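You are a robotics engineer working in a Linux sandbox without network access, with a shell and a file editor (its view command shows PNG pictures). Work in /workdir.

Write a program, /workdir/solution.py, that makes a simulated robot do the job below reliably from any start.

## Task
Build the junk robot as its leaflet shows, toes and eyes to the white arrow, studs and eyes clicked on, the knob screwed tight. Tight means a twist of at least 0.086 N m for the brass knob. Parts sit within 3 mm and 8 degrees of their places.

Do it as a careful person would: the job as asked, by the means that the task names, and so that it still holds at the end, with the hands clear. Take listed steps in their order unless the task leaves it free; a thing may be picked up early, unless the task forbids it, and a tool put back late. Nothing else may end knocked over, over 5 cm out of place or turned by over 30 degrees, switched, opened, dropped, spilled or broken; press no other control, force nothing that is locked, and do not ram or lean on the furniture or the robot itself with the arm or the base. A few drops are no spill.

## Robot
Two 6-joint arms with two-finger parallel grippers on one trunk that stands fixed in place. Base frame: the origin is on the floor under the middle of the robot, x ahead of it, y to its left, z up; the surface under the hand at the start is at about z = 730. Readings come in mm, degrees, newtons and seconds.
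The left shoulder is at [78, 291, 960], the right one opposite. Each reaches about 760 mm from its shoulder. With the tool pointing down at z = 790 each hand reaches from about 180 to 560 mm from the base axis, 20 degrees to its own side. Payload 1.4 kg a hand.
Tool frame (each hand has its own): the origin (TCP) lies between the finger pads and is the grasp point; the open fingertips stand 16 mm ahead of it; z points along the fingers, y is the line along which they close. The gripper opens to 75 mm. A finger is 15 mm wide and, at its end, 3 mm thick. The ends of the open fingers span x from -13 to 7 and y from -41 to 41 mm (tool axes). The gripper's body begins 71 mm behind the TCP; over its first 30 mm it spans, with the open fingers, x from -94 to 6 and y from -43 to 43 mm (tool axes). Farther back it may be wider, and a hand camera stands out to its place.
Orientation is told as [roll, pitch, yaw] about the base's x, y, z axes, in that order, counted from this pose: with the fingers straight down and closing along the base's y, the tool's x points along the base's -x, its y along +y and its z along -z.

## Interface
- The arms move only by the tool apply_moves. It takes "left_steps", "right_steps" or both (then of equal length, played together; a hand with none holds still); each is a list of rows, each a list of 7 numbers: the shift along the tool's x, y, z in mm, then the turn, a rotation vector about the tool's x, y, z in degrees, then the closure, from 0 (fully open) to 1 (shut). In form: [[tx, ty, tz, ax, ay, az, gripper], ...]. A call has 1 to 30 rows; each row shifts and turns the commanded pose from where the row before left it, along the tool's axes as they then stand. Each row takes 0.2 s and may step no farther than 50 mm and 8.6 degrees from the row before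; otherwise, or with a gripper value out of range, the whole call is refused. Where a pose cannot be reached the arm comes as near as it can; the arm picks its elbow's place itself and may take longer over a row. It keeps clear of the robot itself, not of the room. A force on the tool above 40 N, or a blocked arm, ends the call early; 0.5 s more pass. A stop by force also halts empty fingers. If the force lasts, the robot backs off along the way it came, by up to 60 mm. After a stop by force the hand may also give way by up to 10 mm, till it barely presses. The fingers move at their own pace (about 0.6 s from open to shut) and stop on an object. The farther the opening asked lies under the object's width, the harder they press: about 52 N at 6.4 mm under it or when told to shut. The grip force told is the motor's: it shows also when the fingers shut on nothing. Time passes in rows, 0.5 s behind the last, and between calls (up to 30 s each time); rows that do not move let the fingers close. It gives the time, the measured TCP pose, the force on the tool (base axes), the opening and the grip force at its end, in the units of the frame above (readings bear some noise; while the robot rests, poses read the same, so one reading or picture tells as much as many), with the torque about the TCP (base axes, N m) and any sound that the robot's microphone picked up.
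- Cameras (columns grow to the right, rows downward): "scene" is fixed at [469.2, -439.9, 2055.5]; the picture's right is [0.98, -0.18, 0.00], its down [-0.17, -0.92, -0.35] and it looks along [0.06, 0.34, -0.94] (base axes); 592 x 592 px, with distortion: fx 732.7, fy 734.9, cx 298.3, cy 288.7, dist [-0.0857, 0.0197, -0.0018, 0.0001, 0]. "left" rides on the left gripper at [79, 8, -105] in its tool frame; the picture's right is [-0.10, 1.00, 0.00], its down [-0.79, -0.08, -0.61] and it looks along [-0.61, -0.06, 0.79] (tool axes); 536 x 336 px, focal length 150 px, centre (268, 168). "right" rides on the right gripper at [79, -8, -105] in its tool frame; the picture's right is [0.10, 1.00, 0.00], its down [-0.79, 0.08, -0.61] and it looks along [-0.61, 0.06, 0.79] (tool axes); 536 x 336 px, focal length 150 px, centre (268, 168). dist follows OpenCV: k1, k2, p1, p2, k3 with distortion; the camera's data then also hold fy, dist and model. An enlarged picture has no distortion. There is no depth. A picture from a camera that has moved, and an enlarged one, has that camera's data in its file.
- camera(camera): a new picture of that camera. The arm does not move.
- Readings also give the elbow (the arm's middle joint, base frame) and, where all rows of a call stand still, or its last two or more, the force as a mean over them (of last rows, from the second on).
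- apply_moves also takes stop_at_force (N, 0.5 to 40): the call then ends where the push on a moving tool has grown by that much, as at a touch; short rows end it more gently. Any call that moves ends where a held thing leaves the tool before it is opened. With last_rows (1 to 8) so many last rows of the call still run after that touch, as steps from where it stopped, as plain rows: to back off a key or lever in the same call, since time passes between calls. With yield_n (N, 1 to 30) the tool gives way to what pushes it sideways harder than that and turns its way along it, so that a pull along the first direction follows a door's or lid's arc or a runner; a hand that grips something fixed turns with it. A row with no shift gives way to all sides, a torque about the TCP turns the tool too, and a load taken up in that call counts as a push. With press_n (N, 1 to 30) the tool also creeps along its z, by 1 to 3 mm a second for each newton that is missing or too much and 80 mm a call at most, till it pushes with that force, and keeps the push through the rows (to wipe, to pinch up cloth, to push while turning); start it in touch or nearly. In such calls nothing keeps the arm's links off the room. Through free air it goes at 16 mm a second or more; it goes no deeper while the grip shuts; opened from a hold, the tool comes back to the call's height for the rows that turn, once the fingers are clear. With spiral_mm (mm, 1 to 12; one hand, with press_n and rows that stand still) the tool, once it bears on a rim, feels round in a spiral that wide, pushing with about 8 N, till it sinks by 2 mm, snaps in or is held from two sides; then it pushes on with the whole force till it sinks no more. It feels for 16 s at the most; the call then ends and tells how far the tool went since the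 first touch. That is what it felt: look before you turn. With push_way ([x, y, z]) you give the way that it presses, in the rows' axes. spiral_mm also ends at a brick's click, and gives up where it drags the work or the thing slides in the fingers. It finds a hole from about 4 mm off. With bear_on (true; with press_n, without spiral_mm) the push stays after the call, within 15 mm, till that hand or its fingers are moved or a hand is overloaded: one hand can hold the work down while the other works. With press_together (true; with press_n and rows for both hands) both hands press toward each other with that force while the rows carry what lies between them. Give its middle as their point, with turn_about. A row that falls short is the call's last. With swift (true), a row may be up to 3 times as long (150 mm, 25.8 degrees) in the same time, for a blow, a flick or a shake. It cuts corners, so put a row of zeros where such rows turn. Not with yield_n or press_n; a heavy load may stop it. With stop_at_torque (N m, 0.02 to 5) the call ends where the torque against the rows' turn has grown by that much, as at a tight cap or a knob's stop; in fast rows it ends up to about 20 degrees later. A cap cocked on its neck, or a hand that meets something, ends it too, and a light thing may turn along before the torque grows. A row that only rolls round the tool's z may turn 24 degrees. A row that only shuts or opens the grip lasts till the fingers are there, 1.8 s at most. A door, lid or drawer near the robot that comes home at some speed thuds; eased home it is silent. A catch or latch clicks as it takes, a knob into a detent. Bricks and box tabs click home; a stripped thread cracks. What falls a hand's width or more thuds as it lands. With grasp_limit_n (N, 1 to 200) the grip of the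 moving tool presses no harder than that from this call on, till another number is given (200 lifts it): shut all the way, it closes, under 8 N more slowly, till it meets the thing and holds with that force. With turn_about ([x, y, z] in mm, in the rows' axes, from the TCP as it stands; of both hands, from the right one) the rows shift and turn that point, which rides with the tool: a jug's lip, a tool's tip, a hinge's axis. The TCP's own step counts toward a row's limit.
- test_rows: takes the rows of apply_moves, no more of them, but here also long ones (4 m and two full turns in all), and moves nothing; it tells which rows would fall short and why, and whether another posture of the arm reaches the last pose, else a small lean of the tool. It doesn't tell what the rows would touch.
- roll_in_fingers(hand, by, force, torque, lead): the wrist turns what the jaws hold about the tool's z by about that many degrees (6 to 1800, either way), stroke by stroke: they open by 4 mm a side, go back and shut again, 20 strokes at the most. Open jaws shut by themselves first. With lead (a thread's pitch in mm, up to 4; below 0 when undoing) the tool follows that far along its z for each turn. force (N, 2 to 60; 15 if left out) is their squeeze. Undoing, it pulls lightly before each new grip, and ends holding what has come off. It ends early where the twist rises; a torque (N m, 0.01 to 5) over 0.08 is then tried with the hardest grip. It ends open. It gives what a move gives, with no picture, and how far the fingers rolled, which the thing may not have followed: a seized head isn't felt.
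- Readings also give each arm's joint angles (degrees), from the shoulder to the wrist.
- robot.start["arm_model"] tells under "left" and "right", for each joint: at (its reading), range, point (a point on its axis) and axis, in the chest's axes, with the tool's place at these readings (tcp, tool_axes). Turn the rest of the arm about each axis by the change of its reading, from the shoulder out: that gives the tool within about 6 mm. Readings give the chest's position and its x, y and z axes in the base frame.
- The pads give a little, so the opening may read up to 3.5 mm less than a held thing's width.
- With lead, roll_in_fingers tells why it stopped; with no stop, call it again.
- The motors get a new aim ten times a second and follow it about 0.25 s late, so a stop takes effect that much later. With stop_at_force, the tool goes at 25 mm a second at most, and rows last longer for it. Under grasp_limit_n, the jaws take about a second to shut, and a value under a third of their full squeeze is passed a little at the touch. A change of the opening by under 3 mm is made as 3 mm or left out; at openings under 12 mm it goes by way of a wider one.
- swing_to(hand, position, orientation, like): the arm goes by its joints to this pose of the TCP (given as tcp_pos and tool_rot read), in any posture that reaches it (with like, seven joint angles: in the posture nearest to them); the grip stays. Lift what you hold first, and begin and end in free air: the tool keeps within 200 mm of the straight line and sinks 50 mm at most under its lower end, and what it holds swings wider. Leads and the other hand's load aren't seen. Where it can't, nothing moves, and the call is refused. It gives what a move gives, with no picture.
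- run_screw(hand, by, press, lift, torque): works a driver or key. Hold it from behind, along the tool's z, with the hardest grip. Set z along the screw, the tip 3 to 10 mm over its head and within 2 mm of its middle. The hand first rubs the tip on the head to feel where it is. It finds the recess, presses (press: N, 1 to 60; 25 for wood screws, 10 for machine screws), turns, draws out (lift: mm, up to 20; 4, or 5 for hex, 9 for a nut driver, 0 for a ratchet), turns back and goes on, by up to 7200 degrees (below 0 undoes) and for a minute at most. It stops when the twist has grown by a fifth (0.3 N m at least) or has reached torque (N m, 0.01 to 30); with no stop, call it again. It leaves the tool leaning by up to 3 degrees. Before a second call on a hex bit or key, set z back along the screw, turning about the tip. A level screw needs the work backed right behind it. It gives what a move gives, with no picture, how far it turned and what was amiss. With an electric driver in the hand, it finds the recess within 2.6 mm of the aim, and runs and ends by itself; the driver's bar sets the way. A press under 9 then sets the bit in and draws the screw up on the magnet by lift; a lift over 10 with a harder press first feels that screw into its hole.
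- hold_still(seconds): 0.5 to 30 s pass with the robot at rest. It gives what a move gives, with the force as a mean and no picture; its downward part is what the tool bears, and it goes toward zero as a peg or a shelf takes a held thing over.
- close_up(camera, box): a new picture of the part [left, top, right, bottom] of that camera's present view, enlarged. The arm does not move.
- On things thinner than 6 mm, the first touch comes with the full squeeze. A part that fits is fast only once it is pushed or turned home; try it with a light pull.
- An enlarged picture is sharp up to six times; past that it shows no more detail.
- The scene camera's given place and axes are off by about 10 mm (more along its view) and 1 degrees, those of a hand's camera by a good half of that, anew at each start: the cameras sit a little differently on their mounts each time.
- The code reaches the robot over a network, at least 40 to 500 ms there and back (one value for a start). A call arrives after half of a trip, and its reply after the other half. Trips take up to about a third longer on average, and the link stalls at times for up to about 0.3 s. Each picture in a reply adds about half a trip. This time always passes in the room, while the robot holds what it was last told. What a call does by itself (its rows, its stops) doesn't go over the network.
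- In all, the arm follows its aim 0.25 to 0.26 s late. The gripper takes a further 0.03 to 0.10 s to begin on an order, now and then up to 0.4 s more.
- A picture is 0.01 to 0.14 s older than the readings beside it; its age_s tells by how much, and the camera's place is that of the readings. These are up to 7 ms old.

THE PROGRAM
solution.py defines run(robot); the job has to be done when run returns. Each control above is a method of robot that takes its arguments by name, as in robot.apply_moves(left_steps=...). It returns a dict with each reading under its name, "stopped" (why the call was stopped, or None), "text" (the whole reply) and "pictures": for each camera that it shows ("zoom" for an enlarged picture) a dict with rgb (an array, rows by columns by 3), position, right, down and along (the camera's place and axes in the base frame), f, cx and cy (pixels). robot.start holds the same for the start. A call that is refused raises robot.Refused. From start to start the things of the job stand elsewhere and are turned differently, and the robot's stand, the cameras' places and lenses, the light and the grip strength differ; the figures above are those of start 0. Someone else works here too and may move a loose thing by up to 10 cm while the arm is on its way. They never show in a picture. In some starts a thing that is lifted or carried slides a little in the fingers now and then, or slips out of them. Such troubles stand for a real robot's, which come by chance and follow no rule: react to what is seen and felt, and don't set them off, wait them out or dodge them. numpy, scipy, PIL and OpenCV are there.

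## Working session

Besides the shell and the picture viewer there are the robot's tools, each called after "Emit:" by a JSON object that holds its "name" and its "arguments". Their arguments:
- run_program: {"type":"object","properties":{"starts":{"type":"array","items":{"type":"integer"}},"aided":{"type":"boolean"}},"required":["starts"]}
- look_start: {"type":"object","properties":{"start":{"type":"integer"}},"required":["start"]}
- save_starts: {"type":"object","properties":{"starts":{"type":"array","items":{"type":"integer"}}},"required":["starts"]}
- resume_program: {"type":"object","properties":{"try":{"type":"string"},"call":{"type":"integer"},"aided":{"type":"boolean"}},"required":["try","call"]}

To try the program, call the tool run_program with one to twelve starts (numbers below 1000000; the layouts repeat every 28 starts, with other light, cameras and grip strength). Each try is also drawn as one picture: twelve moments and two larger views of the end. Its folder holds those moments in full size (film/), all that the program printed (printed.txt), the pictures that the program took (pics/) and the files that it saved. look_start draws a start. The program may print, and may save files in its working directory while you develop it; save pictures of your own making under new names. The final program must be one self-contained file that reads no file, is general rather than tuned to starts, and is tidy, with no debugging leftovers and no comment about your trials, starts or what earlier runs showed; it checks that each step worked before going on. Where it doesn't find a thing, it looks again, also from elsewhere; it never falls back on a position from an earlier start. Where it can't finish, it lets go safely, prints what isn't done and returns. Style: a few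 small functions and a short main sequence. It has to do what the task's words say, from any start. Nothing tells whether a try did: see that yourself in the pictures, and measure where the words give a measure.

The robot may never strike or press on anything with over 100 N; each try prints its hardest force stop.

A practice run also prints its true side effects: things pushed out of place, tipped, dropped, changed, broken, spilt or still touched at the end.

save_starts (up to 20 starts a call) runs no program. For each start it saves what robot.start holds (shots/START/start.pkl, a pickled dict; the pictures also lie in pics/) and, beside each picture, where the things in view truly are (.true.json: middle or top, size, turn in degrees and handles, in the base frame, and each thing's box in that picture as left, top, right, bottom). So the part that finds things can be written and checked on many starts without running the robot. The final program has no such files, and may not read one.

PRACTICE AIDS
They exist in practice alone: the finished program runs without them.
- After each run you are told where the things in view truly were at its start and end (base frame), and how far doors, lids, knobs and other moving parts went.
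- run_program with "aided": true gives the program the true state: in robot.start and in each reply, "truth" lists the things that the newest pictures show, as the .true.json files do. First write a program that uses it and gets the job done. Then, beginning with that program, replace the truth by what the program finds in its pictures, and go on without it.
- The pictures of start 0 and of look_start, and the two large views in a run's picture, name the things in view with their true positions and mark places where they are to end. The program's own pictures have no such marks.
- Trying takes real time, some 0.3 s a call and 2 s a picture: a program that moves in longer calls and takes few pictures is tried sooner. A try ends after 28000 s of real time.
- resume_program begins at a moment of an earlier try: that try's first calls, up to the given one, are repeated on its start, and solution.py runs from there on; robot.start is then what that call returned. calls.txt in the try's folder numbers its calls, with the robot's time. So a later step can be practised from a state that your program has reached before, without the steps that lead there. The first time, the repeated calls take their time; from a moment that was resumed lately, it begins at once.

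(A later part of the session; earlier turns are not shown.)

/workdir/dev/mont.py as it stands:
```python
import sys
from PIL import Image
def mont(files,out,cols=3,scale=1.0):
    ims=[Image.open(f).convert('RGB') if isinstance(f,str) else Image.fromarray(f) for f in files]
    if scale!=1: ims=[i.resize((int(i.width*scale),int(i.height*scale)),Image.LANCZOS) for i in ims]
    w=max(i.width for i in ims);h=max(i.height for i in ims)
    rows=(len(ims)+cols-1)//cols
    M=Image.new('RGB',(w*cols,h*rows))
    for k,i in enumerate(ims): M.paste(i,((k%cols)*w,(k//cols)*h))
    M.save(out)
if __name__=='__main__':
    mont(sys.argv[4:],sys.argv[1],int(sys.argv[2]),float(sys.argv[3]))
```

```bash
cd /workdir/dev; cat src/7_cell.py src/8_find.py
```

```text
# ---------------------------------------------------------------- the workplace

FLAT = np.array([1, 1, 1e-3, 1e-5, 1e-5, 0.02])
LOOSE = np.array([1, 1, 1, 0.004, 0.004, 0.004])


class Trouble(Exception):
    """A step did not work out."""


class Cell:
    """The robot and what it knows of the things around it."""

    def __init__(self, robot):
        self.scene, self.arms = Camera(robot, "scene"), []
        self.parts = [Body(k, None) for k in (STAND, SHOE, SHOE, REEL, REEL, CHINA, CHINA, TIN, STUD, STUD, COG, LIMB, LIMB,
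                                              COLLAR, HEAD, EYEBALL, EYEBALL, DOME, BLUE, KNOB)]
        self.arms += [Arm(robot, side, self.arms) for side in ("left", "right")]
        self.board, self.fixed = None, [Body(TRUNK, np.eye(4))]

    def other(self, arm):
        return self.arms[arm is self.arms[0]]

    def resting(self, *but):
        return [p for p in self.parts if p.T is not None and p not in but and all(p is not a.held for a in self.arms)]

    def screens(self):
        """All that may hide something from a camera."""
        bodies = [p for p in self.parts if p.T is not None] + [self.board, self.fixed[0]]
        for arm in self.arms:
            for body in arm.bodies(laden=False) + [Body(UPPER_ARM, arm.links(arm.q)[1])]:
                body.attach(arm.camera)
                bodies.append(body)
        return bodies


def way_is_free(arm, a, b, obstacles, slack):
    """Whether the straight way between two postures keeps clear; near its ends, slack will do."""
    length = abs(b - a) @ [450, 400, 350, 240, 170, 130]
    for t in RANDOM.permutation(np.linspace(0, 1, int(length / 40) + 3)[1:-1]):
        wanted = min(14, slack[0] + t * length / 15, slack[1] + (1 - t) * length / 15)
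        if clearance(arm.bodies(a + t * (b - a)), obstacles) < wanted:
            return False
    return True


def route(arm, goal, obstacles):
    """Joint waypoints to the goal around the obstacles, or None."""
    slack = [clearance(arm.bodies(q), obstacles) - 2 for q in (arm.q, goal)]
    for attempt in range(80):
        way = [arm.q, goal]
        if attempt:
            poses = [arm.tool(q) for q in way]
            height = max(T[2, 3] for T in poses) + RANDOM.uniform(0, min(40 * attempt, 200))
            way[1:1] = [arm.solve(shift(Z * (height - T[2, 3])) @ T) for T in poses]
            for n, end in ((1, arm.q), (2, goal)):
                if leeway(way[n]) < 0 or RANDOM.random() < min(attempt - 4, 7) / 10:
                    drawn_in = np.r_[end[0], RANDOM.uniform([-60, -10, 0], [0, 40, 60]) * DEG, end[4:]]
                    way[n] = end + RANDOM.uniform(0.1, 1) * (drawn_in - end)
        ends = [slack[0], *[13] * (len(way) - 2), slack[1]]
        if all(clearance(arm.bodies(q), obstacles) >= 14 for q in way[1:-1]) and all(
                way_is_free(arm, way[n], way[n + 1], obstacles, ends[n:n + 2]) for n in range(len(way) - 1)):
            return way[1:]
    return None


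def travel(cell, arm, goal, ask=True):
    """Take an arm to a posture; if asked, the other arm makes room where it has to."""
    other = cell.other(arm)
    way = None
    if clearance(arm.bodies(goal), other.bodies()) > 10:
        way = route(arm, goal, cell.fixed + cell.resting() + other.bodies())
    if way is None and ask:
        park(cell, other, ask=False)
        return travel(cell, arm, goal, ask=False)
    if way is None:
        raise Trouble(f"no free way for the {arm.side} arm")
    arm.bias = arm.bias * np.exp(-(norm(goal - arm.q) / 0.5) ** 2)
    if arm.glide(way, 25 if arm.held else 33)["stopped"]:
        raise Trouble(f"the {arm.side} arm was stopped on its way")


def park(cell, arm, ask=True):
    """Fold an arm away to its side, out of the scene camera's view of the board."""
    for swing in range(75, 0, -15):
        goal = np.array([swing * arm.sign, -25, 25, 70, 0, 0]) * DEG
        if clearance(arm.bodies(goal), cell.fixed) > 10:
            break
    if abs(goal - arm.q).max() > 3 * DEG:
        travel(cell, arm, goal, ask)


def aiming(arm, target, distance, bearing, lean, dip=0.0):
    """The posture whose camera looks at a target from a distance, the tool leaning toward a bearing."""
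    R = rot(Z * bearing) @ rot(-Y * lean) @ DOWN
    sight = R @ rot(Y * dip) @ arm.mount[:3, 2]
    return arm.solve(pose(R, target - distance * sight - R @ arm.mount[:3, 3]))


def measure_mount(arm):
    """Find where a hand's camera truly sits, from its pictures of the fingers."""
    lens, shots = Body(None, arm.mount), []
    lens.gain = arm.camera.gain
    for opening in (25, 70):
        arm.grip(opening)
        view = arm.camera.view(apply(arm.T, [0, 0, 4]), 36)
        view.camera = lens
        shots.append((view, arm.fingers(np.eye(4), arm.gap)))
    results = []
    for _ in range(5):
        lens.T = arm.mount
        for (view, fingers), spread, reaches in zip(shots, (6, 2), ((70, 20, 8, 3), (20, 8, 4, 3))):
            score = fit([view], fingers, {lens: spread * np.array([1, 1, 1, .0015, .0015, .0015])},
                        [Body(HAND, shift(Z * 8))], reaches).min()
        results.append((score, lens.T))
    score, arm.mount = max(results, key=lambda r: r[0])
    arm.refresh()
    return score


def learn_errors(arm):
    """Fit the arm's error model to the places where its camera was found."""
    spread = np.r_[25, 25, 3, [3 * DEG] * 6, np.array([0.01, 2, 3, 6, 6, 0.01]) * DEG, [1] * 3, [0.4 * DEG] * 3]

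    def misses(x):
        return np.array([twist(arm.links(q, x * spread)[-1] @ arm.mount, T) / LOOSE for q, T in arm.sightings])

    x = arm.errors / spread
    for _ in range(4):
        now = misses(x)
        trust = 1 / np.sqrt(1 + (norm(now) / max(2 * np.median(norm(now)), 3)) ** 4)[:, None]
        J = np.array([((misses(x + 1e-3 * e) - now) * trust).ravel() / 1e-3 for e in np.eye(len(x))])
        x = x - np.linalg.solve(J @ J.T + np.eye(len(x)), J @ (now * trust).ravel() + x)
    arm.errors, arm.bias = x * spread, np.zeros(6)
    arm.refresh()
    return norm(misses(x))


def calibrate(cell, arm):
    """Look at the board from many sides and learn how the arm's readings are off."""
    marks, wanted = [cell.board] + cell.resting(), 12
    for attempt in range(2000):
        known = len(arm.sightings)
        target = apply(cell.board.T, RANDOM.uniform([-130, -80, 0], [130, 80, 0]))
        bearing = heading(target - arm.shoulder) + (known > 1) * RANDOM.uniform(0.2, 1.3) * (-1) ** (known // 3)
        q = aiming(arm, target, RANDOM.uniform(220, 420), bearing, RANDOM.uniform(-15, 25 + 40 * (known > 2)) * DEG,
                   RANDOM.uniform(15, 35) * DEG)
        berth = 70 if known < 3 else 35
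        if leeway(q) < 2 * DEG or clearance(arm.bodies(q), cell.fixed + cell.resting(), berth) < berth:
            continue
        travel(cell, arm, q)
        view, start, results = arm.camera.view(target, 170), arm.camera.T, []
        if known < 2:
            balance(cell, [view])
        spread = np.array([1, 1, 1, .003, .003, .003]) * (16 if known == 0 else 6 if known < 4 else 3)
        for _ in range(4):
            arm.camera.T = start
            reach = int(view.f * spread[0] / 60) + 7
            scores = fit([view], marks, {arm.camera: spread}, cell.screens(), (reach, reach // 3, 4, 3))
            results.append((np.sort(scores)[-6:].mean(), arm.camera.T))
            if results[-1][0] > 0.6:
                break
        score, found = max(results, key=lambda r: r[0])
        log(arm.side, "sight", len(results), score, twist(start, found))
        if score > 0.5:
            arm.sightings.append((arm.q, found))
            e = learn_errors(arm)
        if len(arm.sightings) == wanted:
            log(e, arm.errors[:3], arm.errors[3:15] / DEG, arm.errors[15:18], arm.errors[18:] / DEG)
            return
    raise Trouble(f"the {arm.side} camera does not find the board")


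def log(*a):
    print(*[np.round(x, 2) if isinstance(x, (float, np.ndarray)) else x for x in a], flush=True)
# ---------------------------------------------------------------- finding things

def ground(cell, points):
    """Height of the board or the table under each point."""
    on_board = (abs(apply(inv(cell.board.T), points)[..., :2]) < BOARD.pieces[0].half[:2]).all(-1)
    return cell.board.T[2, 3] - 12 * ~on_board


def ray(view, pixels):
    u = (pixels - view.middle) / view.f
    return np.concatenate([u, np.ones_like(u[..., :1])], -1) @ view.camera.T[:3, :3].T


def settle(cell, body, eye):
    """Slide a body along the line of sight until it lies on what is under it."""
    sight = (body.centre - eye) / (body.centre - eye)[2]
    for _ in range(3):
        points = apply(body.T, np.vstack([body.shape.cloud, body.shape.corners]))
        body.T = shift(sight * (ground(cell, points) - points[:, 2]).max()) @ body.T


def paint(view, bodies, canvas, values=None, corner=0, scale=1):
    """Draw the bodies' pieces on a canvas from far to near."""
    pieces = [(apply(b.T, p.corners), p.colour) for b in bodies for p in b.shape.pieces]
    depths = [apply(inv(view.camera.T), corners)[:, 2].min() for corners, _ in pieces]
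    for n in np.argsort(depths)[::-1]:
        if depths[n] > 5:
            hull = cv2.convexHull(np.rint((view.pixels(pieces[n][0]) - corner) * scale * 8).astype(np.int32))
            cv2.fillConvexPoly(canvas, hull, values[pieces[n][1]] if values else 1, shift=3)
    return canvas


def ways_to_lie(cell, kind, place):
    """Orientations that a part may have at a place: resting on a face, or leaning over the board's edge."""
    out = abs(apply(inv(cell.board.T), place)[:2]) - BOARD.pieces[0].half[:2]
    outward = cell.board.T[:3, out.argmax()] * np.sign(apply(inv(cell.board.T), place)[out.argmax()])
    leans = (12, 28, 45, 60) if abs(out.max()) < kind.radius < 50 or kind is LIMB and abs(out.max()) < 80 else ()
    for lean, rest in [(0, r) for r in kind.rests] + [(a, r) for a in leans for r in kind.rests if abs(r[2, 2]) > 0.99]:
        count = 1 if kind.plain and abs(rest[2, 2]) > 0.99 else int(np.clip(kind.radius * 1.3, 18, 60))
        yield lean, [rot(np.cross(Z, outward) * lean * DEG) @ rot(Z * 2 * np.pi * n / count) @ rest for n in range(count)]


def best_guesses(cell, view, maps, kind, frame):
    """For each way to lie, the pose in which a kind of part covers the colours in a frame of the picture best."""
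    eye, sight = view.camera.T[:3, 3], ray(view, frame[:2] + frame[2:] / 2)
    place = eye + sight * (cell.board.T[2, 3] + min(kind.centre[2], 30) - eye[2]) / sight[2]
    density = view.f / apply(inv(view.camera.T), place)[2]
    scale = min(1, (10 + 0.45 * kind.radius) / kind.radius / density)
    half = int(1.2 * kind.radius * density * scale) + 4
    reach = half + int(0.4 * half + (frame[2:].max() / 3 + 35 * density * (kind.radius > 40)) * scale)
    corner = view.pixels(place) - reach / scale
    names = sorted({p.colour for p in kind.pieces} - {"any"})
    crops = [cv2.warpAffine(maps[n], np.c_[2 * np.eye(2), -corner] * scale, (2 * reach, 2 * reach)) for n in names]
    values, guesses = {n: k + 1 for k, n in enumerate(names + ["any"])}, []
    for lean, turns in ways_to_lie(cell, kind, place):
        trials = []
        for R in turns:
            body = Body(kind, pose(R, place - R @ kind.centre))
            stamp = paint(view, [body], np.zeros((2 * half, 2 * half), np.uint8), values,
                          view.pixels(place) - half / scale, scale)
            masks = [np.float32(stamp == values[n]) for n in names]
            masks = [m / np.sqrt(m.sum() + 9) / sum(np.sqrt(k.sum()) for k in masks) for m in masks]
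            rim = np.float32((cv2.dilate(stamp, np.ones((5, 5))) > 0) & (stamp == 0))
            masks[names.index(kind.pieces[0].colour)] -= 0.8 * rim / rim.sum()
            match = sum(cv2.matchTemplate(c, np.float32(m), cv2.TM_CCORR) for c, m in zip(crops, masks))
            _, score, _, at = cv2.minMaxLoc(match)
            body.T = shift(eye + ray(view, corner + np.add(at, half) / scale) * view.f / density - place) @ body.T
            trials.append((score, lean, body))
        trials.sort(key=lambda t: -t[0])
        opposite = [t for t in trials if np.trace(t[2].T[:3, :3].T @ trials[0][2].T[:3, :3]) < 0]
        guesses += trials[:1] + opposite[:1]
    top = max(g[0] for g in guesses)
    return sorted([g for g in guesses if g[0] > max(0.3, top - 0.15)], key=lambda g: g[1] / 500 - g[0])[:6]


def colour_maps(cell, view, kinds):
    """For each colour of these kinds, where the picture (at half size) shows it, apart from known things."""
    sight = ray(view, np.dstack(np.meshgrid(*[np.arange(0, n, 8) for n in view.size])))
    eye = view.camera.T[:3, 3]
    below = apply(inv(cell.board.T), eye + sight * (cell.board.T[2, 3] - eye[2]) / np.minimum(sight[..., 2:], -0.01))
    known = paint(view, [b for b in cell.screens() if b is not cell.board], np.zeros(view.size[::-1], np.uint8))
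    free = cv2.dilate(known, np.ones((3, 3)))[::2, ::2] == 0
    table = (abs(below[..., :2]) < [420, 230 + 120 * (TIN in kinds)]).all(-1)
    free &= table.repeat(4, 0).repeat(4, 1)[:free.shape[0], :free.shape[1]]
    tint = tints(view.smooth[::2, ::2] * view.camera.gain)
    return {name: np.float32(likeness(tint, COLOURS[name]) * free) for name in {p.colour for k in kinds for p in k.pieces}}


def credit(views, body, screens, edge_score):
    """How believable a fitted pose is; most parts lie as they are meant to."""
    up = abs(body.T[2, 2]) if body.shape.ends_alike else body.T[2, 2]
    return edge_score * np.sqrt(colour_match(views, body, screens)) - 0.03 * (up < 0.999) - 0.03 * (up < 0.75)


def proposals(cell, view, kinds):
    """Scored poses for parts of these kinds in one picture."""
    maps, found, screens = colour_maps(cell, view, kinds), [], cell.screens()
    for kind in kinds:
        mask = cv2.morphologyEx(np.uint8(maps[kind.pieces[0].colour] > 0.5), cv2.MORPH_OPEN, np.ones((2, 2)))
        for blob in cv2.connectedComponentsWithStats(cv2.dilate(mask, np.ones((2, 2))))[2][1:] * [2, 2, 2, 2, 4]:
            depth = (cell.board.T[2, 3] - view.camera.T[2, 3]) / ray(view, blob[:2] + blob[2:4] / 2)[2]
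            if not 0.6 * kind.pieces[0].radius < np.sqrt(blob[4]) * depth / view.f < 3 * kind.radius:
                continue
            for _, lean, body in best_guesses(cell, view, maps, kind, blob[:4]):
                tilt = 0.12 if lean or 0.1 < abs(body.T[2, 2]) < 0.99 else 1e-4
                for reaches in ((int(3 * view.f / depth) + 4, 4), (3, 3)):
                    settle(cell, body, view.camera.T[:3, 3])
                    score = fit([view], [body], {body: [1.5, 1.5, 0.01, tilt, tilt, 0.1]}, screens, reaches)[0]
                found.append((credit([view], body, screens, score), body))
    return found


def overlap(a, b):
    return any(p.distance(apply(inv(b.T) @ a.T, [q.centre for q in a.shape.pieces])).min() < 1
               for p in b.shape.pieces) or clearance([a], [b]) < -3


def recognise(cell, views):
    """Give a pose to each part that has none and that shows in the views."""
    for large in (True, False):
        kinds = [k for k in dict.fromkeys(p.shape for p in cell.parts if p.T is None) if (k.radius > 30) == large]
        found = [f for view in views if kinds for f in proposals(cell, view, kinds)]
        for score, body in sorted(found, key=lambda f: -f[0]):
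            lost = [p for p in cell.parts if p.T is None and p.shape is body.shape]
            if lost and score > 0.36 and not any(overlap(body, p) for p in cell.resting()):
                lost[0].T = body.T
                log("found", body.shape.name, score, body.centre, np.arccos(body.T[2, 2].clip(-1, 1)) / DEG)


def survey(cell):
    """One sharp picture of the board and its surroundings, joined from enlarged ones."""
    camera = cell.scene
    spots = camera.pixels(apply(cell.board.T, [[x, y, z] for x in range(-380, 400, 20) for y in range(-220, 240, 20)
                                               for z in (0, 100 * (abs(x) < 260 and abs(y) < 170))]))
    spots = spots[((spots > 0) & (spots < camera.size)).all(1)]
    side = max(camera.data["f"] * 250 / norm(cell.board.centre - camera.T[:3, 3]), camera.size[0] / 6.2)
    tiles = [camera.zoom(spots.min(0) + (n + 0.5) * side, side * 0.53) for n in np.unique((spots - spots.min(0)) // side, axis=0)]
    f = min(t.f for t in tiles)
    middle = np.max([t.middle * f / t.f for t in tiles], 0)
    size = (middle + np.max([(t.size - t.middle) * f / t.f for t in tiles], 0)).astype(int)
    rgb = np.zeros((*size[::-1], 3), np.uint8)
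    for t in tiles:
        warp = np.c_[np.eye(2) * f / t.f, middle - t.middle * f / t.f]
        cv2.warpAffine(t.rgb, warp, size, rgb, cv2.INTER_LINEAR, cv2.BORDER_TRANSPARENT)
    return View({"rgb": rgb, "f": f, "cx": middle[0] + 0.5, "cy": middle[1] + 0.5}, camera)


def find_board(cell):
    """The board's pose, roughly: where a grey rectangle of its size lies on the coloured table."""
    view, level, step = View(cell.scene.data, cell.scene), 742, 6
    places = np.dstack([*np.meshgrid(np.arange(-100, 1100, step), np.arange(-700, 700, step)), np.zeros((234, 200)) + level])
    red, blue, light = tints(view.colours(cell.scene.pixels(places)))
    green = -(red + blue) / 2
    grey = np.float32((abs(green) < 0.045) & (light > -0.6)) - np.float32(green > 0.07)
    trials = []
    for turn in np.arange(-90, 90, 2) * DEG:
        offsets = np.dstack(np.meshgrid(*[np.arange(-60, 61) * step] * 2)) @ rot(Z * turn)[:2, :2]
        outside = (abs(offsets) - BOARD.pieces[0].half[:2]).max(2)
        _, score, _, at = cv2.minMaxLoc(cv2.filter2D(grey, -1, np.float32(np.sign(-outside) * (abs(outside) < 40))))
        trials.append((score, pose(rot(Z * turn), places[at[1], at[0]])))
    T = max(trials, key=lambda t: t[0])[1]
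    T = T if T[:3, 1] @ T[:3, 3] > 0 else T @ pose(rot(Z * np.pi))
    cell.board = Body(BOARD, T)
    cell.fixed += [cell.board, Body(TABLE, T), Body(SURROUNDS, T)]


def balance(cell, views):
    """Set a camera's gain so that the board looks middle grey."""
    colours = np.vstack([surface(view, cell.board, cell.screens())[0] for view in views])
    views[0].camera.gain *= 128 / np.median(colours, 0)


def align_scene(cell):
    """Correct the scene camera's pose on the board's edges, then find the parts."""
    whole, start, trials = cell.scene.view(cell.board.centre, 360), cell.scene.T, []
    for _ in range(4):
        cell.scene.T = start
        score = fit([whole], [cell.board], {cell.scene: [7, 7, 15, .012, .012, .015]}, cell.screens(), (40, 12, 4, 3))
        trials.append((score[0], cell.scene.T))
    cell.scene.T = max(trials, key=lambda t: t[0])[1]
    views = [survey(cell)]
    log("board", fit(views, [cell.board], {cell.scene: [5, 5, 8, .004, .004, .002]}, cell.screens(), (6, 4, 3)))
    balance(cell, views)
    recognise(cell, views)
```

```bash
cd /workdir/dev; cat src/9a_plan.py src/9b_skill.py; cat lab.py; cat build.sh ed.py
```

```text
# ---------------------------------------------------------------- choosing grips

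class Seat:
    """Where a part belongs: on which host, at what pose there, and how far its peg stands out from that."""

    def __init__(self, kind, host, place, peg, R=EYE):
        self.kind, self.host, self.local, self.peg, self.part = kind, host, pose(R, place), peg, None

    def at(self, out=0.0):
        """The part's pose when it is so far out along the peg."""
        return self.host.T @ self.local @ shift(Z * out)


class Grip:
    """One way for an arm to take a part: the tool's pose in the part's frame, and the width there."""

    def __init__(self, arm, local, width, cost):
        self.arm, self.local, self.width, self.cost = arm, local, width, cost


def strain(q):
    """How unwelcome a posture is."""
    return np.inf if leeway(q) < 0 else np.exp(-leeway(q) / (6 * DEG)) + 0.15 * (q[4] ** 2 + 0.3 * q[5] ** 2)


def grips(cell, kind, T):
    """The reachable grips on a part that lies at T, the handiest first."""
    found = []
    level = heading(T[2, :2]) / DEG + 90
    for point, width, bearings in kind.grips:
        for bearing in level + np.arange(0, 360, 15) if bearings is ALL_ROUND else np.r_[bearings, np.add(bearings, 180)]:
            for lean in np.arange(-180, 180, 7.5) * DEG:
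                R = T[:3, :3] @ rot(Z * (bearing + 90) * DEG) @ rot(-Y * lean) @ DOWN
                if abs(R[2, 1]) > 0.55:
                    break
                if R[2, 2] > -0.5:
                    continue
                pad = [3 * -R[2, 0] - 0.5, 0, 11 if point[2] < 15 else 4]
                tool = pose(R, apply(T, point) - R @ pad)
                tips = apply(tool, box((-7, 6), (-width / 2 - 8, width / 2 + 8), (16,)))
                lift = max(0, (ground(cell, tips) + 1.8 - tips[:, 2]).max())
                tool = shift(Z * lift) @ tool
                for arm in cell.arms:
                    cost = strain(arm.solve(tool)) + 1.2 * (1 + R[2, 2]) + 0.1 * lift + abs(R[2, 1])
                    if lift < 5 and cost < np.inf and leeway(arm.solve(shift(Z * 30) @ tool)) > 0:
                        found.append(Grip(arm, inv(T) @ tool, width, cost))
    return sorted(found, key=lambda g: g.cost)


def room(cell, grip, T, part, spare):
    """The clearance of an arm that has a part at T between its fingers, with spare mm of opening."""
    return clearance(grip.arm.bodies(grip.arm.solve(T @ grip.local), grip.width + spare, False), cell.fixed + cell.resting(part))


def crowding(cell, grip, T, part):
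    """How unwelcome a grip is for what lies around it."""
    if clearance(grip.arm.hand(T @ grip.local, grip.width + 12), [Body(part.shape, T)]) < 1:
        return np.inf
    gap = room(cell, grip, T, part, 12)
    above = room(cell, grip, shift(Z * 8) @ T, part, 12) if gap > 1 else 0
    return np.inf if above < 2 else 0.15 * max(0, 9 - above)


def mountings(cell, grip, part, seat):
    """The cheapest way to seat a part held so: cost, the part's turn on the seat, and how far out it is let go."""
    turns = [rot(Z * a) for a in np.arange(0, 360, 15) * DEG] if seat.kind.plain else [EYE]
    turns = [pose(R) for R in turns]
    if seat.kind.ends_alike:
        turns += [T @ about(seat.kind.centre, Y * np.pi) for T in turns]
    ways = []
    for turn in turns:
        tool = seat.at(seat.peg + 12) @ turn @ grip.local
        ways.append((strain(grip.arm.solve(tool)) + 2 * (1 + tool[:3, 2] @ seat.at()[:3, 2]) ** 2, turn))
    best = np.inf, None, None
    falls = seat.local[2, 2] > 0.9 and seat.peg > 30
    for cost, turn in sorted(ways, key=lambda w: w[0]):
        if cost >= best[0]:
            break
        reached = None
        for out in np.linspace(seat.peg + 12, 0, int(seat.peg / 12) + 3):
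            T = seat.at(out) @ turn
            if leeway(grip.arm.solve(T @ grip.local)) < 0 or room(cell, grip, T, part, 6) < (3 if out > 3 and falls else 0.5):
                break
            reached = out
        if reached is not None and reached <= falls * min(seat.peg - 15, 45) and cost + reached / 30 < best[0]:
            best = cost + reached / 30, turn, reached
    return best


def direct_grip(cell, part, T, seat):
    """The best grip that takes a part from T straight to its seat, with its cost."""
    best, known = (np.inf, None), {}
    for grip in grips(cell, part.shape, T):
        if grip.cost >= best[0]:
            break
        key = (grip.arm, *grip.local[2, :3].round(2)) if part.shape.plain else grip
        if key not in known:
            known[key] = mountings(cell, grip, part, seat)[0]
        cost = grip.cost + known[key]
        if cost < best[0]:
            best = min(best, (cost + crowding(cell, grip, T, part), grip), key=lambda b: b[0])
    return best


def watch(cell, arm, worker, postures, point):
    """Bring an arm's camera to where it sees a point that the other arm works at, from another side."""
    work = [b for q in postures for b in worker.bodies(q)]
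    own = point - (worker.tool(postures[0]) @ worker.mount)[:3, 3]
    spots = point + 7 * np.vstack([EYE, -EYE, 0 * X])
    screens, best = cell.resting() + worker.bodies(postures[0], laden=False), (-np.inf, None)
    for n in range(1500):
        if n > 250 and best[1] is not None:
            break
        bearing = heading(point - arm.shoulder) + RANDOM.uniform(-1.2, 1.2)
        aside = rot(Z * bearing) @ Y * RANDOM.uniform(-90, 90)
        q = aiming(arm, point + aside, RANDOM.uniform(150, 300), bearing, RANDOM.uniform(10, 95) * DEG,
                   RANDOM.uniform(5, 35) * DEG) if n else arm.q
        if leeway(q) < 0:
            continue
        camera = arm.tool(q) @ arm.mount
        sight = point - camera[:3, 3]
        worth = min(np.sin(angle(sight, own)), 0.9) - norm(sight) / 400 + 0.2 * (n == 0)
        if worth + 1 > best[0] and angle(sight, camera[:3, 2]) < 40 * DEG:
            worth += visible(camera[:3, 3], spots, screens + arm.bodies(q)).mean()
            if worth > best[0] and clearance(arm.bodies(q), cell.fixed + cell.resting() + work, 20) >= 20:
                best = worth, q
    if best[1] is None:
        raise Trouble("no place from which to watch")
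    if best[1] is not arm.q:
        travel(cell, arm, best[1])
# ---------------------------------------------------------------- handling parts

def spread(shift_mm, turn_deg):
    return np.r_[np.broadcast_to(shift_mm, 3), np.broadcast_to(turn_deg, 3) * DEG]


def locate_hand(cell, arm, point):
    """Correct an arm's pose on the board and the things that its camera sees around a point."""
    view = arm.camera.view(point, 130)
    fit([view], [cell.board] + cell.resting(), {arm.camera: spread(1.2, 0.3)}, cell.screens(), (8, 4, 3))
    arm.believe_camera()
    return view


def pick(cell, grip, part):
    """Take a part up."""
    arm = grip.arm
    spare = next((s for s in (24, 18) if room(cell, grip, part.T, part, s + 4) > 1), 12)
    arm.opening = arm.gap = min(grip.width + spare, 75)
    travel(cell, arm, arm.solve(shift(Z * 25) @ part.T @ grip.local))
    locate_hand(cell, arm, part.centre)
    before = part.T
    for height, doubt in ((6, 2.0), (0, 0.7)):
        view = arm.camera.view(apply(arm.T, Z * 10) if part.shape.radius > 60 else part.centre, min(part.shape.radius + 10, 90))
        flat = abs(part.T[2, 2]) > 0.9999
        score = fit([view], [part], {part: spread([doubt, doubt, 0.01 if flat else doubt], [0.01, 0.01, 2] if flat else 2 * doubt),
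                                     arm.camera: spread(0.5, 0.15)}, cell.screens(), (int(14 * doubt), 6, 3))[0]
        arm.believe_camera()
        log("  sees", score, colour_match([view], part, cell.screens()), twist(before, part.T) / spread(1, 1))
        snap("pick", cell, [view], [part])
        arm.glide(arm.line(shift(Z * height) @ part.T @ grip.local), 10, free=height > 0)
    arm.trim(part.T @ grip.local, Z * 12, Z, 1.2, 0.9)
    arm.grip(0, grasp_limit_n=25)
    log("  gap", arm.gap, grip.width, arm.force)
    if abs(arm.gap - grip.width) > 4.5:
        raise Trouble(f"the {part.shape.name} is not between the fingers")
    arm.held = part
    part.attach(arm.camera)
    part.T = shift(-arm.T[:3, 1] * (arm.hold @ grip.local)[1, 3]) @ part.T


def check_hold(cell, arm):
    """Measure how the part sits in the fingers."""
    part, before = arm.held, arm.hold
    view = arm.camera.view(part.centre, part.shape.radius + 8)
    score = fit([view], [part], {part: spread(1.5, 3)}, cell.screens(), (24, 8, 4, 3))[0]
    log("  hold", score, twist(before, arm.hold) / spread(1, 1))
    snap("hold", cell, [view], [part])


def look_at_work(cell, arm, seat, doubt):
    """Measure, with both hands' cameras, how the held part stands to its host."""
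    part = arm.held
    views = [a.camera.view(part.T[:3, 3], 50 if part.shape is TIN else 34) for a in cell.arms]
    free = {part: spread(0.5, 0.8), seat.host: spread([doubt, doubt, 0.3], [0.2, 0.2, doubt])}
    free.update({a.camera: spread(0.6 * doubt, 0.12 * doubt) for a in cell.arms})
    bodies = [part, seat.host] + [p for p in cell.resting(seat.host) if p.rides(seat.host)]
    scores = fit(views, bodies, free, cell.screens(), (int(14 * doubt), 5, 3, 3))
    for a in cell.arms:
        a.believe_camera()
    log("  work", scores[:2], apply(inv(seat.at(seat.peg)), part.T[:3, 3]), np.cross(seat.at()[:3, 2], part.T[:3, 2]) / DEG, arm.force)
    snap("work", cell, views, bodies)
    return scores


def squared(part, seat, out):
    """The pose on the seat's axis that is nearest to how the part is turned now."""
    T = seat.at(out)
    return T @ pose(rot(Z * heading((inv(T) @ part.T)[:, 0]))) if part.shape.plain else T


def bring(cell, grip, seat):
    """Carry the held part to just off the tip of its peg. Returns how far out it is to be let go."""
    arm, part = grip.arm, grip.arm.held
    grip.local = inv(arm.hold)
    cost, turn, release = mountings(cell, grip, part, seat)
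    log("  mounting", cost, release)
    if turn is None:
        raise Trouble(f"the {part.shape.name} cannot be seated as it is held")
    postures = [arm.solve(seat.at(out) @ turn @ grip.local) for out in (seat.peg + 10, release)]
    part.T = part.T @ inv(turn)
    tip = seat.at(seat.peg)[:3, 3]
    watch(cell, cell.other(arm), arm, postures, tip)
    travel(cell, arm, postures[0])
    for a in cell.arms:
        locate_hand(cell, a, tip)
    look_at_work(cell, arm, seat, 1.2)
    return release


def thread(cell, arm, seat):
    """Line the held part's hole up with the peg and start it on."""
    part = arm.held
    for attempt in range(4):
        arm.glide(arm.line(squared(part, seat, seat.peg + 4) @ inv(arm.hold)), 8)
        for n in range(4):
            look_at_work(cell, arm, seat, 0.5)
            way, stroke = -seat.at()[:3, 2], arm.sway(part.T[:3, 3])[:, 1]
            single = angle(stroke, way) < 25 * DEG
            way = unit(stroke) if single else way
            goal = shift(-2.5 * way) @ squared(part, seat, seat.peg) @ inv(arm.hold)
            before = arm.q
            arm.trim(goal, arm.hold[:3, 3], way, 0.35 + 0.2 * (n > 0), 1.6 + 0.3 * (n > 0))
            if arm.q is before:
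                break
        depth = (seat.at(seat.peg - 5)[:3, 3] - part.T[:3, 3]) @ way
        arm.glide([arm.q + np.eye(6)[1] * depth / norm(stroke)] if single else arm.line(shift(way * depth) @ arm.T), 5, False)
        look_at_work(cell, arm, seat, 1.0)
        at = apply(inv(seat.at(seat.peg)), part.T[:3, 3])
        if at[2] < -2 and norm(at[:2]) < 1.2:
            return
        arm.glide(arm.line(shift(-way * 10) @ arm.T), 8, False)
        look_at_work(cell, arm, seat, 1.2)
    raise Trouble(f"the {part.shape.name} does not go onto its peg")


def slide(cell, arm, seat, out):
    arm.glide(arm.line(squared(arm.held, seat, out) @ inv(arm.hold)), 6, False)
    look_at_work(cell, arm, seat, 1.5)


def let_go(cell, arm, carrier):
    """Open the fingers a little and draw them away."""
    part = arm.held
    part.attach(carrier)
    arm.held = None
    gap = arm.gap
    arm.grip(next((gap + s for s in (18, 12) if clearance(arm.fingers(arm.T, gap + s + 3), cell.resting(part)) > 0), gap + 8))
    ways = [shift(30 * unit(v)) @ arm.T for v in (-arm.T[:3, 2], Z - arm.T[:3, 2], Z, part.T[:3, 2])]
    ways = [T for T in ways if leeway(arm.solve(T)) > -2 * DEG]
    T = max(ways, key=lambda T: clearance(arm.bodies(arm.solve(T)), cell.fixed + cell.resting(part), 8))
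    arm.glide(arm.line(T), 12)


def mount(cell, seat):
    loose = [p for p in cell.resting() if p.shape is seat.kind and not p.carrier]
    cost, grip, part = min([(*direct_grip(cell, p, p.T, seat), p) for p in loose], key=lambda c: c[0])
    if cost == np.inf:
        raise Trouble("no direct grip")
    log(seat.kind.name, grip.arm.side, cost, "lean", angle(grip.local[:3, 2], -Z) / DEG, part.centre)
    arm = grip.arm
    pick(cell, grip, part)
    arm.glide(arm.line(shift(Z * 25) @ arm.T), 12)
    check_hold(cell, arm)
    release = bring(cell, grip, seat)
    thread(cell, arm, seat)
    slide(cell, arm, seat, release + 3)
    let_go(cell, arm, seat.host)
    part.T, seat.part = squared(part, seat, 0), part


def leaflet(cell):
    """The seats, in the leaflet's order."""
    stand, tin, head = (next(p for p in cell.parts if p.shape is k) for k in (STAND, TIN, HEAD))
    front = rot(X * np.pi / 2)
    return [*[Seat(kind, stand, (x, 0, z), 98.2 - z) for kind, z in ((SHOE, 16), (REEL, 28), (CHINA, 60)) for x in (-19, 19)],
            Seat(TIN, stand, (0, 0, 74), 24.2),
            *[Seat(STUD, tin, (x, 0, 70), 7) for x in (-29, 29)],
            Seat(COG, tin, (0, -22, 42), 15, front),
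            *[Seat(LIMB, tin, (37 * s, 0, 49), 20, rot(Z * s * np.pi / 2) @ front) for s in (-1, 1)],
            Seat(COLLAR, tin, (0, 0, 70), 94.4), Seat(HEAD, tin, (0, 0, 82), 82.4),
            *[Seat(EYEBALL, head, (x, -18, 23), 7, front) for x in (-12.5, 12.5)],
            *[Seat(kind, tin, (0, 0, z), 164.4 - z) for kind, z in ((DOME, 118), (BLUE, 140), (KNOB, 154))]]


def snap(*a):
    pass


def get_ready(robot):
    cell = Cell(robot)
    find_board(cell)
    for arm in cell.arms:
        arm.resync()
        measure_mount(arm)
        park(cell, arm)
    align_scene(cell)
    for arm in cell.arms:
        calibrate(cell, arm)
        park(cell, arm)
    return cell
"""dev harness: call counting, checkpoints, overlays"""
from dv import *
import traceback,io
cv2.setNumThreads(1)
SHAPES={id(v):k for k,v in vars(main).items() if isinstance(v,Shape)}
class Bot:
    def __init__(s,robot): s._r=robot;s.n=0;s.start=robot.start;s.Refused=robot.Refused;s.clock=0;s.last=None
    def __getattr__(s,name):
        def f(**k):
            s.n+=1;r=getattr(s._r,name)(**k);s.clock=r.get('clock',s.clock);s.last=r
            for l in r['text'].split('\n'):
                if any(w in l.lower() for w in('sound','heard','click','thud','crack')): print(f'#{s.n} SOUND',l[:200])
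            return r
        return f
BOT=None
class Pk(pickle.Pickler):
    def persistent_id(s,o): return 'bot' if isinstance(o,Bot) else SHAPES.get(id(o)) if isinstance(o,Shape) else None
class Un(pickle.Unpickler):
    def persistent_load(s,k): return BOT if k=='bot' else getattr(main,k)
def ckpt(*o):
    Pk(open(f'ck{BOT.n}.pkl','wb')).dump((BOT.n,o));print(f'== ckpt {BOT.n} clock {BOT.clock:.0f} cpu {time.process_time():.0f} real {time.time()-T0:.0f}',flush=True)
def load(path):
    n,o=Un(open(path,'rb')).load()
    if BOT: BOT.n=n
    return o
def begin(robot):
    global BOT,T0;BOT=Bot(robot);T0=time.time();os.makedirs('ov',exist_ok=True);return BOT
def _snap(tag,cell,views,bodies):
    Image.fromarray(np.hstack([label(draw(v,bodies,cell.screens())[:336],f'{BOT.n} {tag}') for v in views])).save(f'ov/{BOT.n:04}_{tag}.jpg',quality=88)
def _log(*a): print(f'#{BOT.n if BOT else 0}',*[np.round(x,2) if isinstance(x,(float,np.floating,np.ndarray)) else x for x in a],flush=True)
main.snap=snap=_snap;main.log=log=_log
def pack(v): return dict(rgb=v.rgb,f=v.f,cx=v.middle[0]+.5,cy=v.middle[1]+.5,T=v.camera.T.copy(),cam=v.camera.name,gain=v.camera.gain.copy())
#!/bin/bash
cd /workdir/dev; python3 - <<'P'
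import glob
open('main.py','w').write('\n\n\n'.join(open(f).read().strip('\n') for f in sorted(glob.glob('src/*.py')))+'\n')
P
python3 lint.py main.py | grep -v " in top"
import glob,re
def rep(old,new,count=1):
    hits=[f for f in sorted(glob.glob('/workdir/dev/src/*.py')) if old in open(f).read()]
    assert len(hits)==1,(old,hits)
    s=open(hits[0]).read();assert count==0 or s.count(old)==count,(old,s.count(old));open(hits[0],'w').write(s.replace(old,new))
def func(name,new,cls=False):
    """replace a top-level def/class (or a method) by new text"""
    ind='    ' if cls else ''
    pat=re.compile(r'^'+ind+r'(def|class) '+name+r'\b.*?(?=^(?:'+(r'    \S|' if cls else '')+r'\S)|\Z)',re.S|re.M)
    hits=[f for f in sorted(glob.glob('/workdir/dev/src/*.py')) if pat.search(open(f).read())]
    assert len(hits)==1,(name,hits)
    s=open(hits[0]).read();assert len(pat.findall(s))==1,name
    open(hits[0],'w').write(pat.sub(lambda m:(new.strip('\n')+('\n\n' if cls else '\n\n\n')) if new else '',s))
```

```bash
cd /workdir/dev; cat dv.py models.py sh_all.py t_find.py; ls ../runs; ls ../runs/012_start0 | head -30
```

```text
"""dev helpers"""
import os
for v in ('OMP_NUM_THREADS','OPENBLAS_NUM_THREADS'): os.environ[v]='1'
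import pickle,json,time,sys,glob
import main
from main import *
from mont import mont
from PIL import Image
np.set_printoptions(precision=2,suppress=True,linewidth=190)
def camT(p): return pose(Rotation.from_matrix(np.array([p['right'],p['down'],p['along']]).T).as_matrix(),p['position'])
def Cam(T):
    c=Body(None,T);c.gain=np.ones(3,np.float32);return c
def draw(v,bodies,occ=(),z=1,crop=None,gamma=.75,fitto=None):
    U=[outline(v,b,[*bodies,*occ],600)[1] for b in bodies];A=np.vstack(U)
    im=(255*(v.rgb/255.)**gamma).astype(np.uint8);o=np.zeros(2);size=v.size*z
    if crop:
        B=U[0] if len(U[0]) else v.pixels(apply(bodies[0].T,bodies[0].shape.corners))
        if fitto: z=crop/np.ptp(B,axis=0).max()/fitto
        o=((B.max(0)+B.min(0))/2+.5)*z-crop/2;size=(crop,crop)
    im=cv2.warpAffine(im,np.array([[z,0,(z-1)/2-o[0]],[0,z,(z-1)/2-o[1]]]),tuple(map(int,size)),flags=cv2.INTER_CUBIC)
    for p in np.rint((A+.5)*z-.5-o).astype(int):
        if 0<=p[0]<im.shape[1] and 0<=p[1]<im.shape[0]: im[p[1],p[0]]=(0,255,0)
    return im
def label(im,t): cv2.putText(im,str(t),(2,11),0,.38,(0,0,0),3);cv2.putText(im,str(t),(2,11),0,.38,(255,255,0));return im
def bundle(make,par,obs,free,reaches=(10,6,4,3,3,3),step=1.,sig=None,crease=.5):
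    """make(**par)->pieces; obs: list of (view,[bodies],[others]); bodies with .param use the shape. free: {body:sigma6}"""
    names=list(par);p0=np.array([par[n] for n in names],float);p=p0.copy();F=list(free);T0=[b.T for b in F];idx={b:len(p)+6*k for k,b in enumerate(F)}
    x=np.zeros(len(p)+6*len(F));prior=np.diag(1/np.r_[[(sig or {}).get(n,2.) for n in names],np.concatenate([free[b] for b in F])]**2)
    for R in reaches:
        pcs=make(**dict(zip(names,p)));sh=Shape(*pcs,step=step,crease=crease)
        dV=[[ (q[1]-o[1])/.01 for q,o in zip(make(**dict(zip(names,p+.01*e))),pcs)] for e in np.eye(len(p))]
        segs=[np.unique(np.sort(np.vstack([pc.hull.simplices[:,[a,b]] for a,b in((0,1),(1,2),(0,2))]),1),axis=0) for pc in sh.pieces]
        for v,B,O in obs:
            for b in B:
                if getattr(b,'param',0): b.shape=sh
        blocks=[]
        for v,B,O in obs:
            for b in B:
                P,u,n,k=outline(v,b,[*B,*O],400)
                if len(P)<4: continue
                c=apply(inv(v.camera.T),P);g=np.c_[n,-(n*c[:,:2]).sum(1)/c[:,2]]*v.f/c[:,2:]@v.camera.T[:3,:3].T
                Jp=np.zeros((len(P),len(p)));cols=list(range(len(p)));Js=[Jp]
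                if getattr(b,'param',0):
                    L=apply(inv(b.T),P);gl=g@b.T[:3,:3]
                    for kk in set(k):
                        m=k==kk;V=sh.pieces[kk].corners;a,bb=V[segs[kk][:,0]],V[segs[kk][:,1]];d=bb-a
                        t=(((L[m][:,None]-a)*d).sum(2)/(d*d).sum(1)).clip(0,1);e=norm(L[m][:,None]-a-t[...,None]*d).argmin(1);t=t[np.arange(len(e)),e][:,None]
                        for j in range(len(p)): Jp[m,j]=((dV[j][kk][segs[kk][e,0]]*(1-t)+dV[j][kk][segs[kk][e,1]]*t)*gl[m]).sum(1)
                for o,s in ((getattr(b,'root',b),1),(v.camera,-1)):
                    if o in idx: Js.append(s*np.c_[g,np.cross(P-o.T[:3,3],g)]);cols+=range(idx[o],idx[o]+6)
                blocks.append((np.hstack(Js),np.array(cols),*edges_near(v,u,n,b.shape.colours[k],R)[:3]))
        d=0*x
        for bl in np.geomspace(max(R/2.5,1),max(R/6,.7),5):
            H=prior.copy();r=-prior@x;sc=[]
            for J,cols,i,off,st in blocks:
                w=st**2*np.exp(-.5*((off-(J@d[cols])[i])/bl)**2);W=np.bincount(i,w,len(J));t=np.bincount(i,w*off,len(J))/(W+1e-12);W=W/(W+.15)
                A=J.T*W/(2*bl)**2;H[np.ix_(cols,cols)]+=A@J;r[cols]+=A@t;sc.append(W.mean())
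            d=np.linalg.solve(H,r)
        x+=d;p=p0+x[:len(p)]
        for b,T in zip(F,T0): b.T=twisted(T,x[idx[b]:idx[b]+6])
    sd=np.sqrt(np.diag(np.linalg.inv(H)))
    print(' '.join(f'{n}={v:.2f}({s:.2f})' for n,v,s in zip(names,p,sd)),'score %.2f'%np.mean(sc))
    return dict(zip(names,p)),sc

COLOURS.update(hole=COLOURS['any'],black=COLOURS['dark'],thread=COLOURS['red'],spring=COLOURS['any'],board=COLOURS['any'])
from dv import *
def disc(r,z,at=(0,0,0)): return lathe((r,z-.1),(r,z+.1),at=at)
def rbox(x,y,r,z):
    t=np.arange(4)*np.pi/6
    return np.array([[a*(x-r+r*np.cos(u)),b*(y-r+r*np.sin(u)),h] for a in(1,-1) for b in(1,-1) for u in t for h in z])
MK={};PAR={}
def model(**par):
    def d(f): MK[f.__name__]=f;PAR[f.__name__]=par;return f
    return d
@model(w=165,h=12)
def board(w,h): return [('board',box((-250,250),(-w,w),(-h,0)))]
@model(r=62,h=8,r2=56,h2=12,px=19,pr=3,pc=96,pt=1.9,ph=98,ax=7,ay=40,at=50)
def stand(r,h,r2,h2,px,pr,pc,pt,ph,ax,ay,at):
    return [('iron',lathe((r,0),(r,h),(r2,h2),sides=64)),('white',np.array([[x,y,z] for x,y in((-ax,-ay),(ax,-ay),(0,-at)) for z in(h2,h2+.2)]))]+[('steel',lathe((pr,11),(pr,pc),(pt,ph),at=(x,0,0),sides=12)) for x in(-px,px)]
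@model(x=37,y=22,r=3,lx=37.6,ly=22.6,lz=65,h=70,rr=3,rh=164,sx=57,sz=55,sr=2.5,fy=38,fz=35,tx=28,tz=77,tr=2.5)
def tin(x,y,r,lx,ly,lz,h,rr,rh,sx,sz,sr,fy,fz,tx,tz,tr):
    peg=lambda r,a,b,**k:lathe((r,a),(r,b-1.5),(r-1,b),sides=12,**k)
    return [('teal',box((-x,x),(-y,y),(0,lz+1))),('steel',box((-lx,lx),(-ly,ly),(lz,h),r)),('steel',peg(rr,68,rh)),('brass',peg(sr,20,fy,at=(0,0,fz),along=-Y))]+[('brass',peg(sr,35,sx,at=(0,0,sz),along=s*X)) for s in(1,-1)]+[('brass',peg(tr,68,tz,at=(s*tx,0,0))) for s in(1,-1)]
@model(x=25,y=14.5,h=36,b=1,px=13,pz=22.5,py=21.5,pr=2.5,hr=3.5)
def head(x,y,h,b,px,pz,py,pr,hr):
    return [('cream',box((-x,x),(-y,y),(0,h),b)),('hole',lathe((hr,-.1),(hr,h+.1),sides=16))]+[('brass',lathe((pr,13),(pr,py-1.5),(pr-1,py),at=(s*px,0,pz),along=-Y,sides=12)) for s in(1,-1)]
def bore(r,h,z=0): return ('hole',lathe((r,z-.1),(r,h+.1),sides=16))
@model(r=12,h=12,b=.8,hr=3.3,w=12.5,w0=12,l=34,th=10,tb=1.5,cr=10,y0=7,bb=1)
def shoe(r,h,b,hr,w,w0,l,th,tb,cr,y0,bb):
    toe=[lathe((cr-bb,0),(cr,bb),(cr,th-tb),(cr-tb,th),at=(s*(w-cr),cr-l,0),sides=24) for s in(1,-1)]
    return [('copper',lathe((r-.4,0),(r,.4),(r,h-b),(r-b,h),sides=32)),('copper',np.vstack(toe+[box((-w0,w0),(-15,-y0),(0,th),tb)])),bore(hr,h)]
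@model(r=13,h=32,t=2.5,r2=12,hr=3.5)
def reel(r,h,t,r2,hr): return [('thread',lathe((r2,1),(r2,h-1),sides=32)),('wood',lathe((r,0),(r,t),sides=32)),('wood',lathe((r,h-t),(r,h),sides=32)),bore(hr,h)]
@model(r=11,h=14,r0=7,r1=9.8,z1=1.8,z2=5,hr=3.5)
def china(r,h,r0,r1,z1,z2,hr): return [('cream',lathe((r0,0),(r1,z1),(r,z2),(r,h-z2),(r1,h-z1),(r0,h),sides=28)),bore(hr,h)]
@model(r=9.5,h=14,r0=6,r1=8.5,z1=1.8,z2=5,hr=3.5)
def blue(r,h,r0,r1,z1,z2,hr): return [('blue',china(r,h,r0,r1,z1,z2,hr)[0][1]),bore(hr,h)]
@model(r=7.5,h=12,z1=7,r2=6.2,z2=9.8,r3=3.6,z3=11.5)
def stud(r,h,z1,r2,z2,r3,z3): return [('brass',lathe((r,0),(r,z1),(r2,z2),(r3,z3),(.5,h),sides=24)),bore(3,5)]
def gear(c,r,root,t,w0,w1,hub,h,hr):
    tooth=np.array([[x,s*w,z] for x,w in((root-.5,w0),(r,w1)) for s in(1,-1) for z in(0,t)])
    return [(c,lathe((hub,1),(hub,h-.8),(hub-.8,h),sides=24)),(c,lathe((root,0),(root,t),sides=28)),bore(hr,h)]+[(c,tooth@rot(Z*k*np.pi/7)) for k in range(14)]
@model(r=15.5,root=13,t=3.5,w0=2,w1=1,hub=7.5,h=12,hr=3)
def cog(**k): return gear('red',**k)
@model(r=16.5,root=14,t=3.5,w0=2,w1=1,hub=7.5,h=12,hr=3.5)
def collar(**k): return gear('brass',**k)
@model(r=8.5,h=12,hr=3,sr=4.2,y0=54,y1=64,y2=76.5,w=9,fw=4,z0=.5,fz=2)
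def limb(r,h,hr,sr,y0,y1,y2,w,fw,z0,fz):
    return [('brass',lathe((r-.8,0),(r,.8),(r,h-.8),(r-.8,h),sides=24)),('spring',lathe((sr,7),(sr,y0+1),at=(0,0,h/2),along=-Y,sides=16)),('brass',box((-w,w),(-y1,-y0),(z0,h-z0),.8)),bore(hr,h)]+[('brass',box((s*(w-.2),s*(w-fw)),(-y2,1-y1),(fz,h-fz),.6)) for s in(1,-1)]
@model(r=22,h=22,z1=10,r2=19,z2=16,r3=13,z3=20.3,r5=5,hr=3.3)
def dome(r,h,z1,r2,z2,r3,z3,r5,hr): return [('copper',lathe((r,0),(r,z1),(r2,z2),(r3,z3),(r5,h),sides=36)),bore(hr,h)]
@model(r=9.5,h=10,b=1,pr=4.7,ph=1)
def eye(r,h,b,pr,ph): return [('white',lathe((r-b,0),(r,b),(r,h-b),(r-b,h),sides=28)),('black',lathe((pr,h-1),(pr,h+.2),(1,h+ph),sides=20)),bore(3,5)]
@model(r=13,h=19.5,sr=7,z0=6,z1=15,r2=8,z2=18)
def knob(r,h,sr,z0,z1,r2,z2): return [('brass',lathe((r,z0),(r,z1),(r2,z2),(.5,h),sides=20)),('brass',lathe((sr,0),(sr,z0+1),sides=24)),bore(3.3,5)]
if os.path.exists('../tmp/par.json'):
    for n,p in json.load(open('../tmp/par.json')).items(): PAR[n].update({k:v for k,v in p.items() if k in PAR[n]})
def save(n,p):
    D=json.load(open('../tmp/par.json')) if os.path.exists('../tmp/par.json') else {};D[n]=p;PAR[n]=p;json.dump(D,open('../tmp/par.json','w'))
def shape(n): return Shape(*MK[n](**PAR[n]),step=4 if n=='board' else 1)
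NAMES={'iron stand':'stand','copper shoe':'shoe','red cotton reel':'reel','china bead':'china','tea tin':'tin','spring arm':'limb','red cog':'cog','collar cog':'collar','spice tin':'head','bell dome':'dome','blue bead':'blue','shoulder stud':'stud'}
from models import *
SH={n:shape(n) for n in MK};L=pickle.load(open('../runs/011_start0/log.pkl','rb'))
parts=[Body(SH[n],T) for n,T,t in L['parts']];board=Body(SH['board'],L['board']);ims=[]
sc=Cam(L['scene'][0]['T']);SV=[View(p,sc) for p in L['scene']]
FIX=dict(shoe='h',reel='h',china='h',blue='h',limb='h',cog='h',collar='h',stud='r',dome='r',head='x',tin='rh',stand='r')
for n in sys.argv[1:]:
    obs=[];free={};show=[]
    for p,(m,T,t) in zip(parts,L['parts']): p.param=m==n
    for i,q,P in L['looks']:
        b=parts[i]
        if not b.param: continue
        c=Cam(P[0]['T']);V=[View(p,c) for p in P];T=c.T@inv(L['arms'][P[0]['cam']][1]);O=Arm.fingers(None,T,70)+[Body(HAND,T)]+parts
        if b not in free:
            free[b]=FLAT*[1,1,1,1,1,3];obs+=[(v,[b],parts) for v in SV if v.covers(b)]
        fit(V[1:],[b],{c:LOOSE},O,(20,8,4));free[c]=LOOSE*.7
        obs.append((V[0],[board],O))
        for v in V[1:]: obs.append((v,[b],O));show.append(obs[-1])
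    save(n,bundle(MK[n],PAR[n],obs,free,reaches=(10,8,6,4,3,3,3),sig={k:.5 for k in PAR[n]}|{FIX[n]:.3})[0])
    k=(12 if len(sys.argv)==2 else 6 if len(sys.argv)<4 else 2)
    ims+=[draw(v,B,O,crop=390 if k==12 else 270,fitto=1.1) for v,B,O in [show[int(j)] for j in np.linspace(0,len(show)-1,k)]]
mont(ims,'../tmp/a.png',4 if k==12 else 6)
from dv import *
main.log=lambda *a:LOG.append(a)
class Fake:
    def __init__(s,L): s.start=L['start'];s.tiles=[p for p,T in L['tiles']]
    def close_up(s,camera,box):
        d=s.start['pictures']['scene'];u=(np.reshape(box,(2,2))-[d['cx'],d['cy']])/d['f'];m=u.mean(0);u=u/(1+d['dist'][0]*(m@m))
        f=592/(u[1,0]-u[0,0]);c=-u[0]*f;im=np.zeros((592,592,3),np.uint8);im[:]=(80,105,90)
        for p in s.tiles:
            k=f/p['f'];M=np.array([[k,0,c[0]-.5-k*(p['cx']-.5)],[0,k,c[1]-.5-k*(p['cy']-.5)]])
            cv2.warpAffine(cv2.GaussianBlur(p['rgb'],(0,0),max(.01,.5*(1/k-1))),M,(592,592),im,cv2.INTER_LINEAR,cv2.BORDER_TRANSPARENT)
        return {'pictures':{'zoom':dict(rgb=im,f=f,cx=c[0],cy=c[1])}}
ims=[]
for k in map(int,sys.argv[1:]):
    LOG=[];L=pickle.load(open(f'../runs/006_start{k}/log.pkl','rb'));t=time.process_time();cell=Cell(Fake(L));find_board(cell)
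    for a in cell.arms: a.q=np.array([75*a.sign,-10,15,70,0,0])*DEG
    align_scene(cell);print(k,'cpu %.1f'%(time.process_time()-t),cell.board.T[:3,3],LOG[0],'missing',[p.shape.name for p in cell.parts if p.T is None])
    print('  ',' '.join('%s %.2f/%d'%(l[1].split()[-1] if 'bead' not in l[1] and 'tin' not in l[1] else l[1].split()[0],l[2],l[4]) for l in LOG[1:]))
    for p in cell.parts:
        ims.append(label(draw(cell.scene.view(p.centre,100),[p],cell.screens(),crop=78,fitto=1.25),'') if p.T is not None else np.zeros((78,78,3),np.uint8))
mont(ims,'../tmp/a.png',20)
001_start0
003_start0
004_start0
004_start1
004_start2
005_start0
005_start1
006_start0
006_start1
006_start12
006_start4
006_start7
006_start9
007_start4
007_start9
008_start4
008_start9
009_start4
010_start0
010_start4
011_start0
012_start0
calls.txt
ck139.pkl
ck184.pkl
film
film.png
log.pkl
ov
pics
printed.txt
solution.py
```

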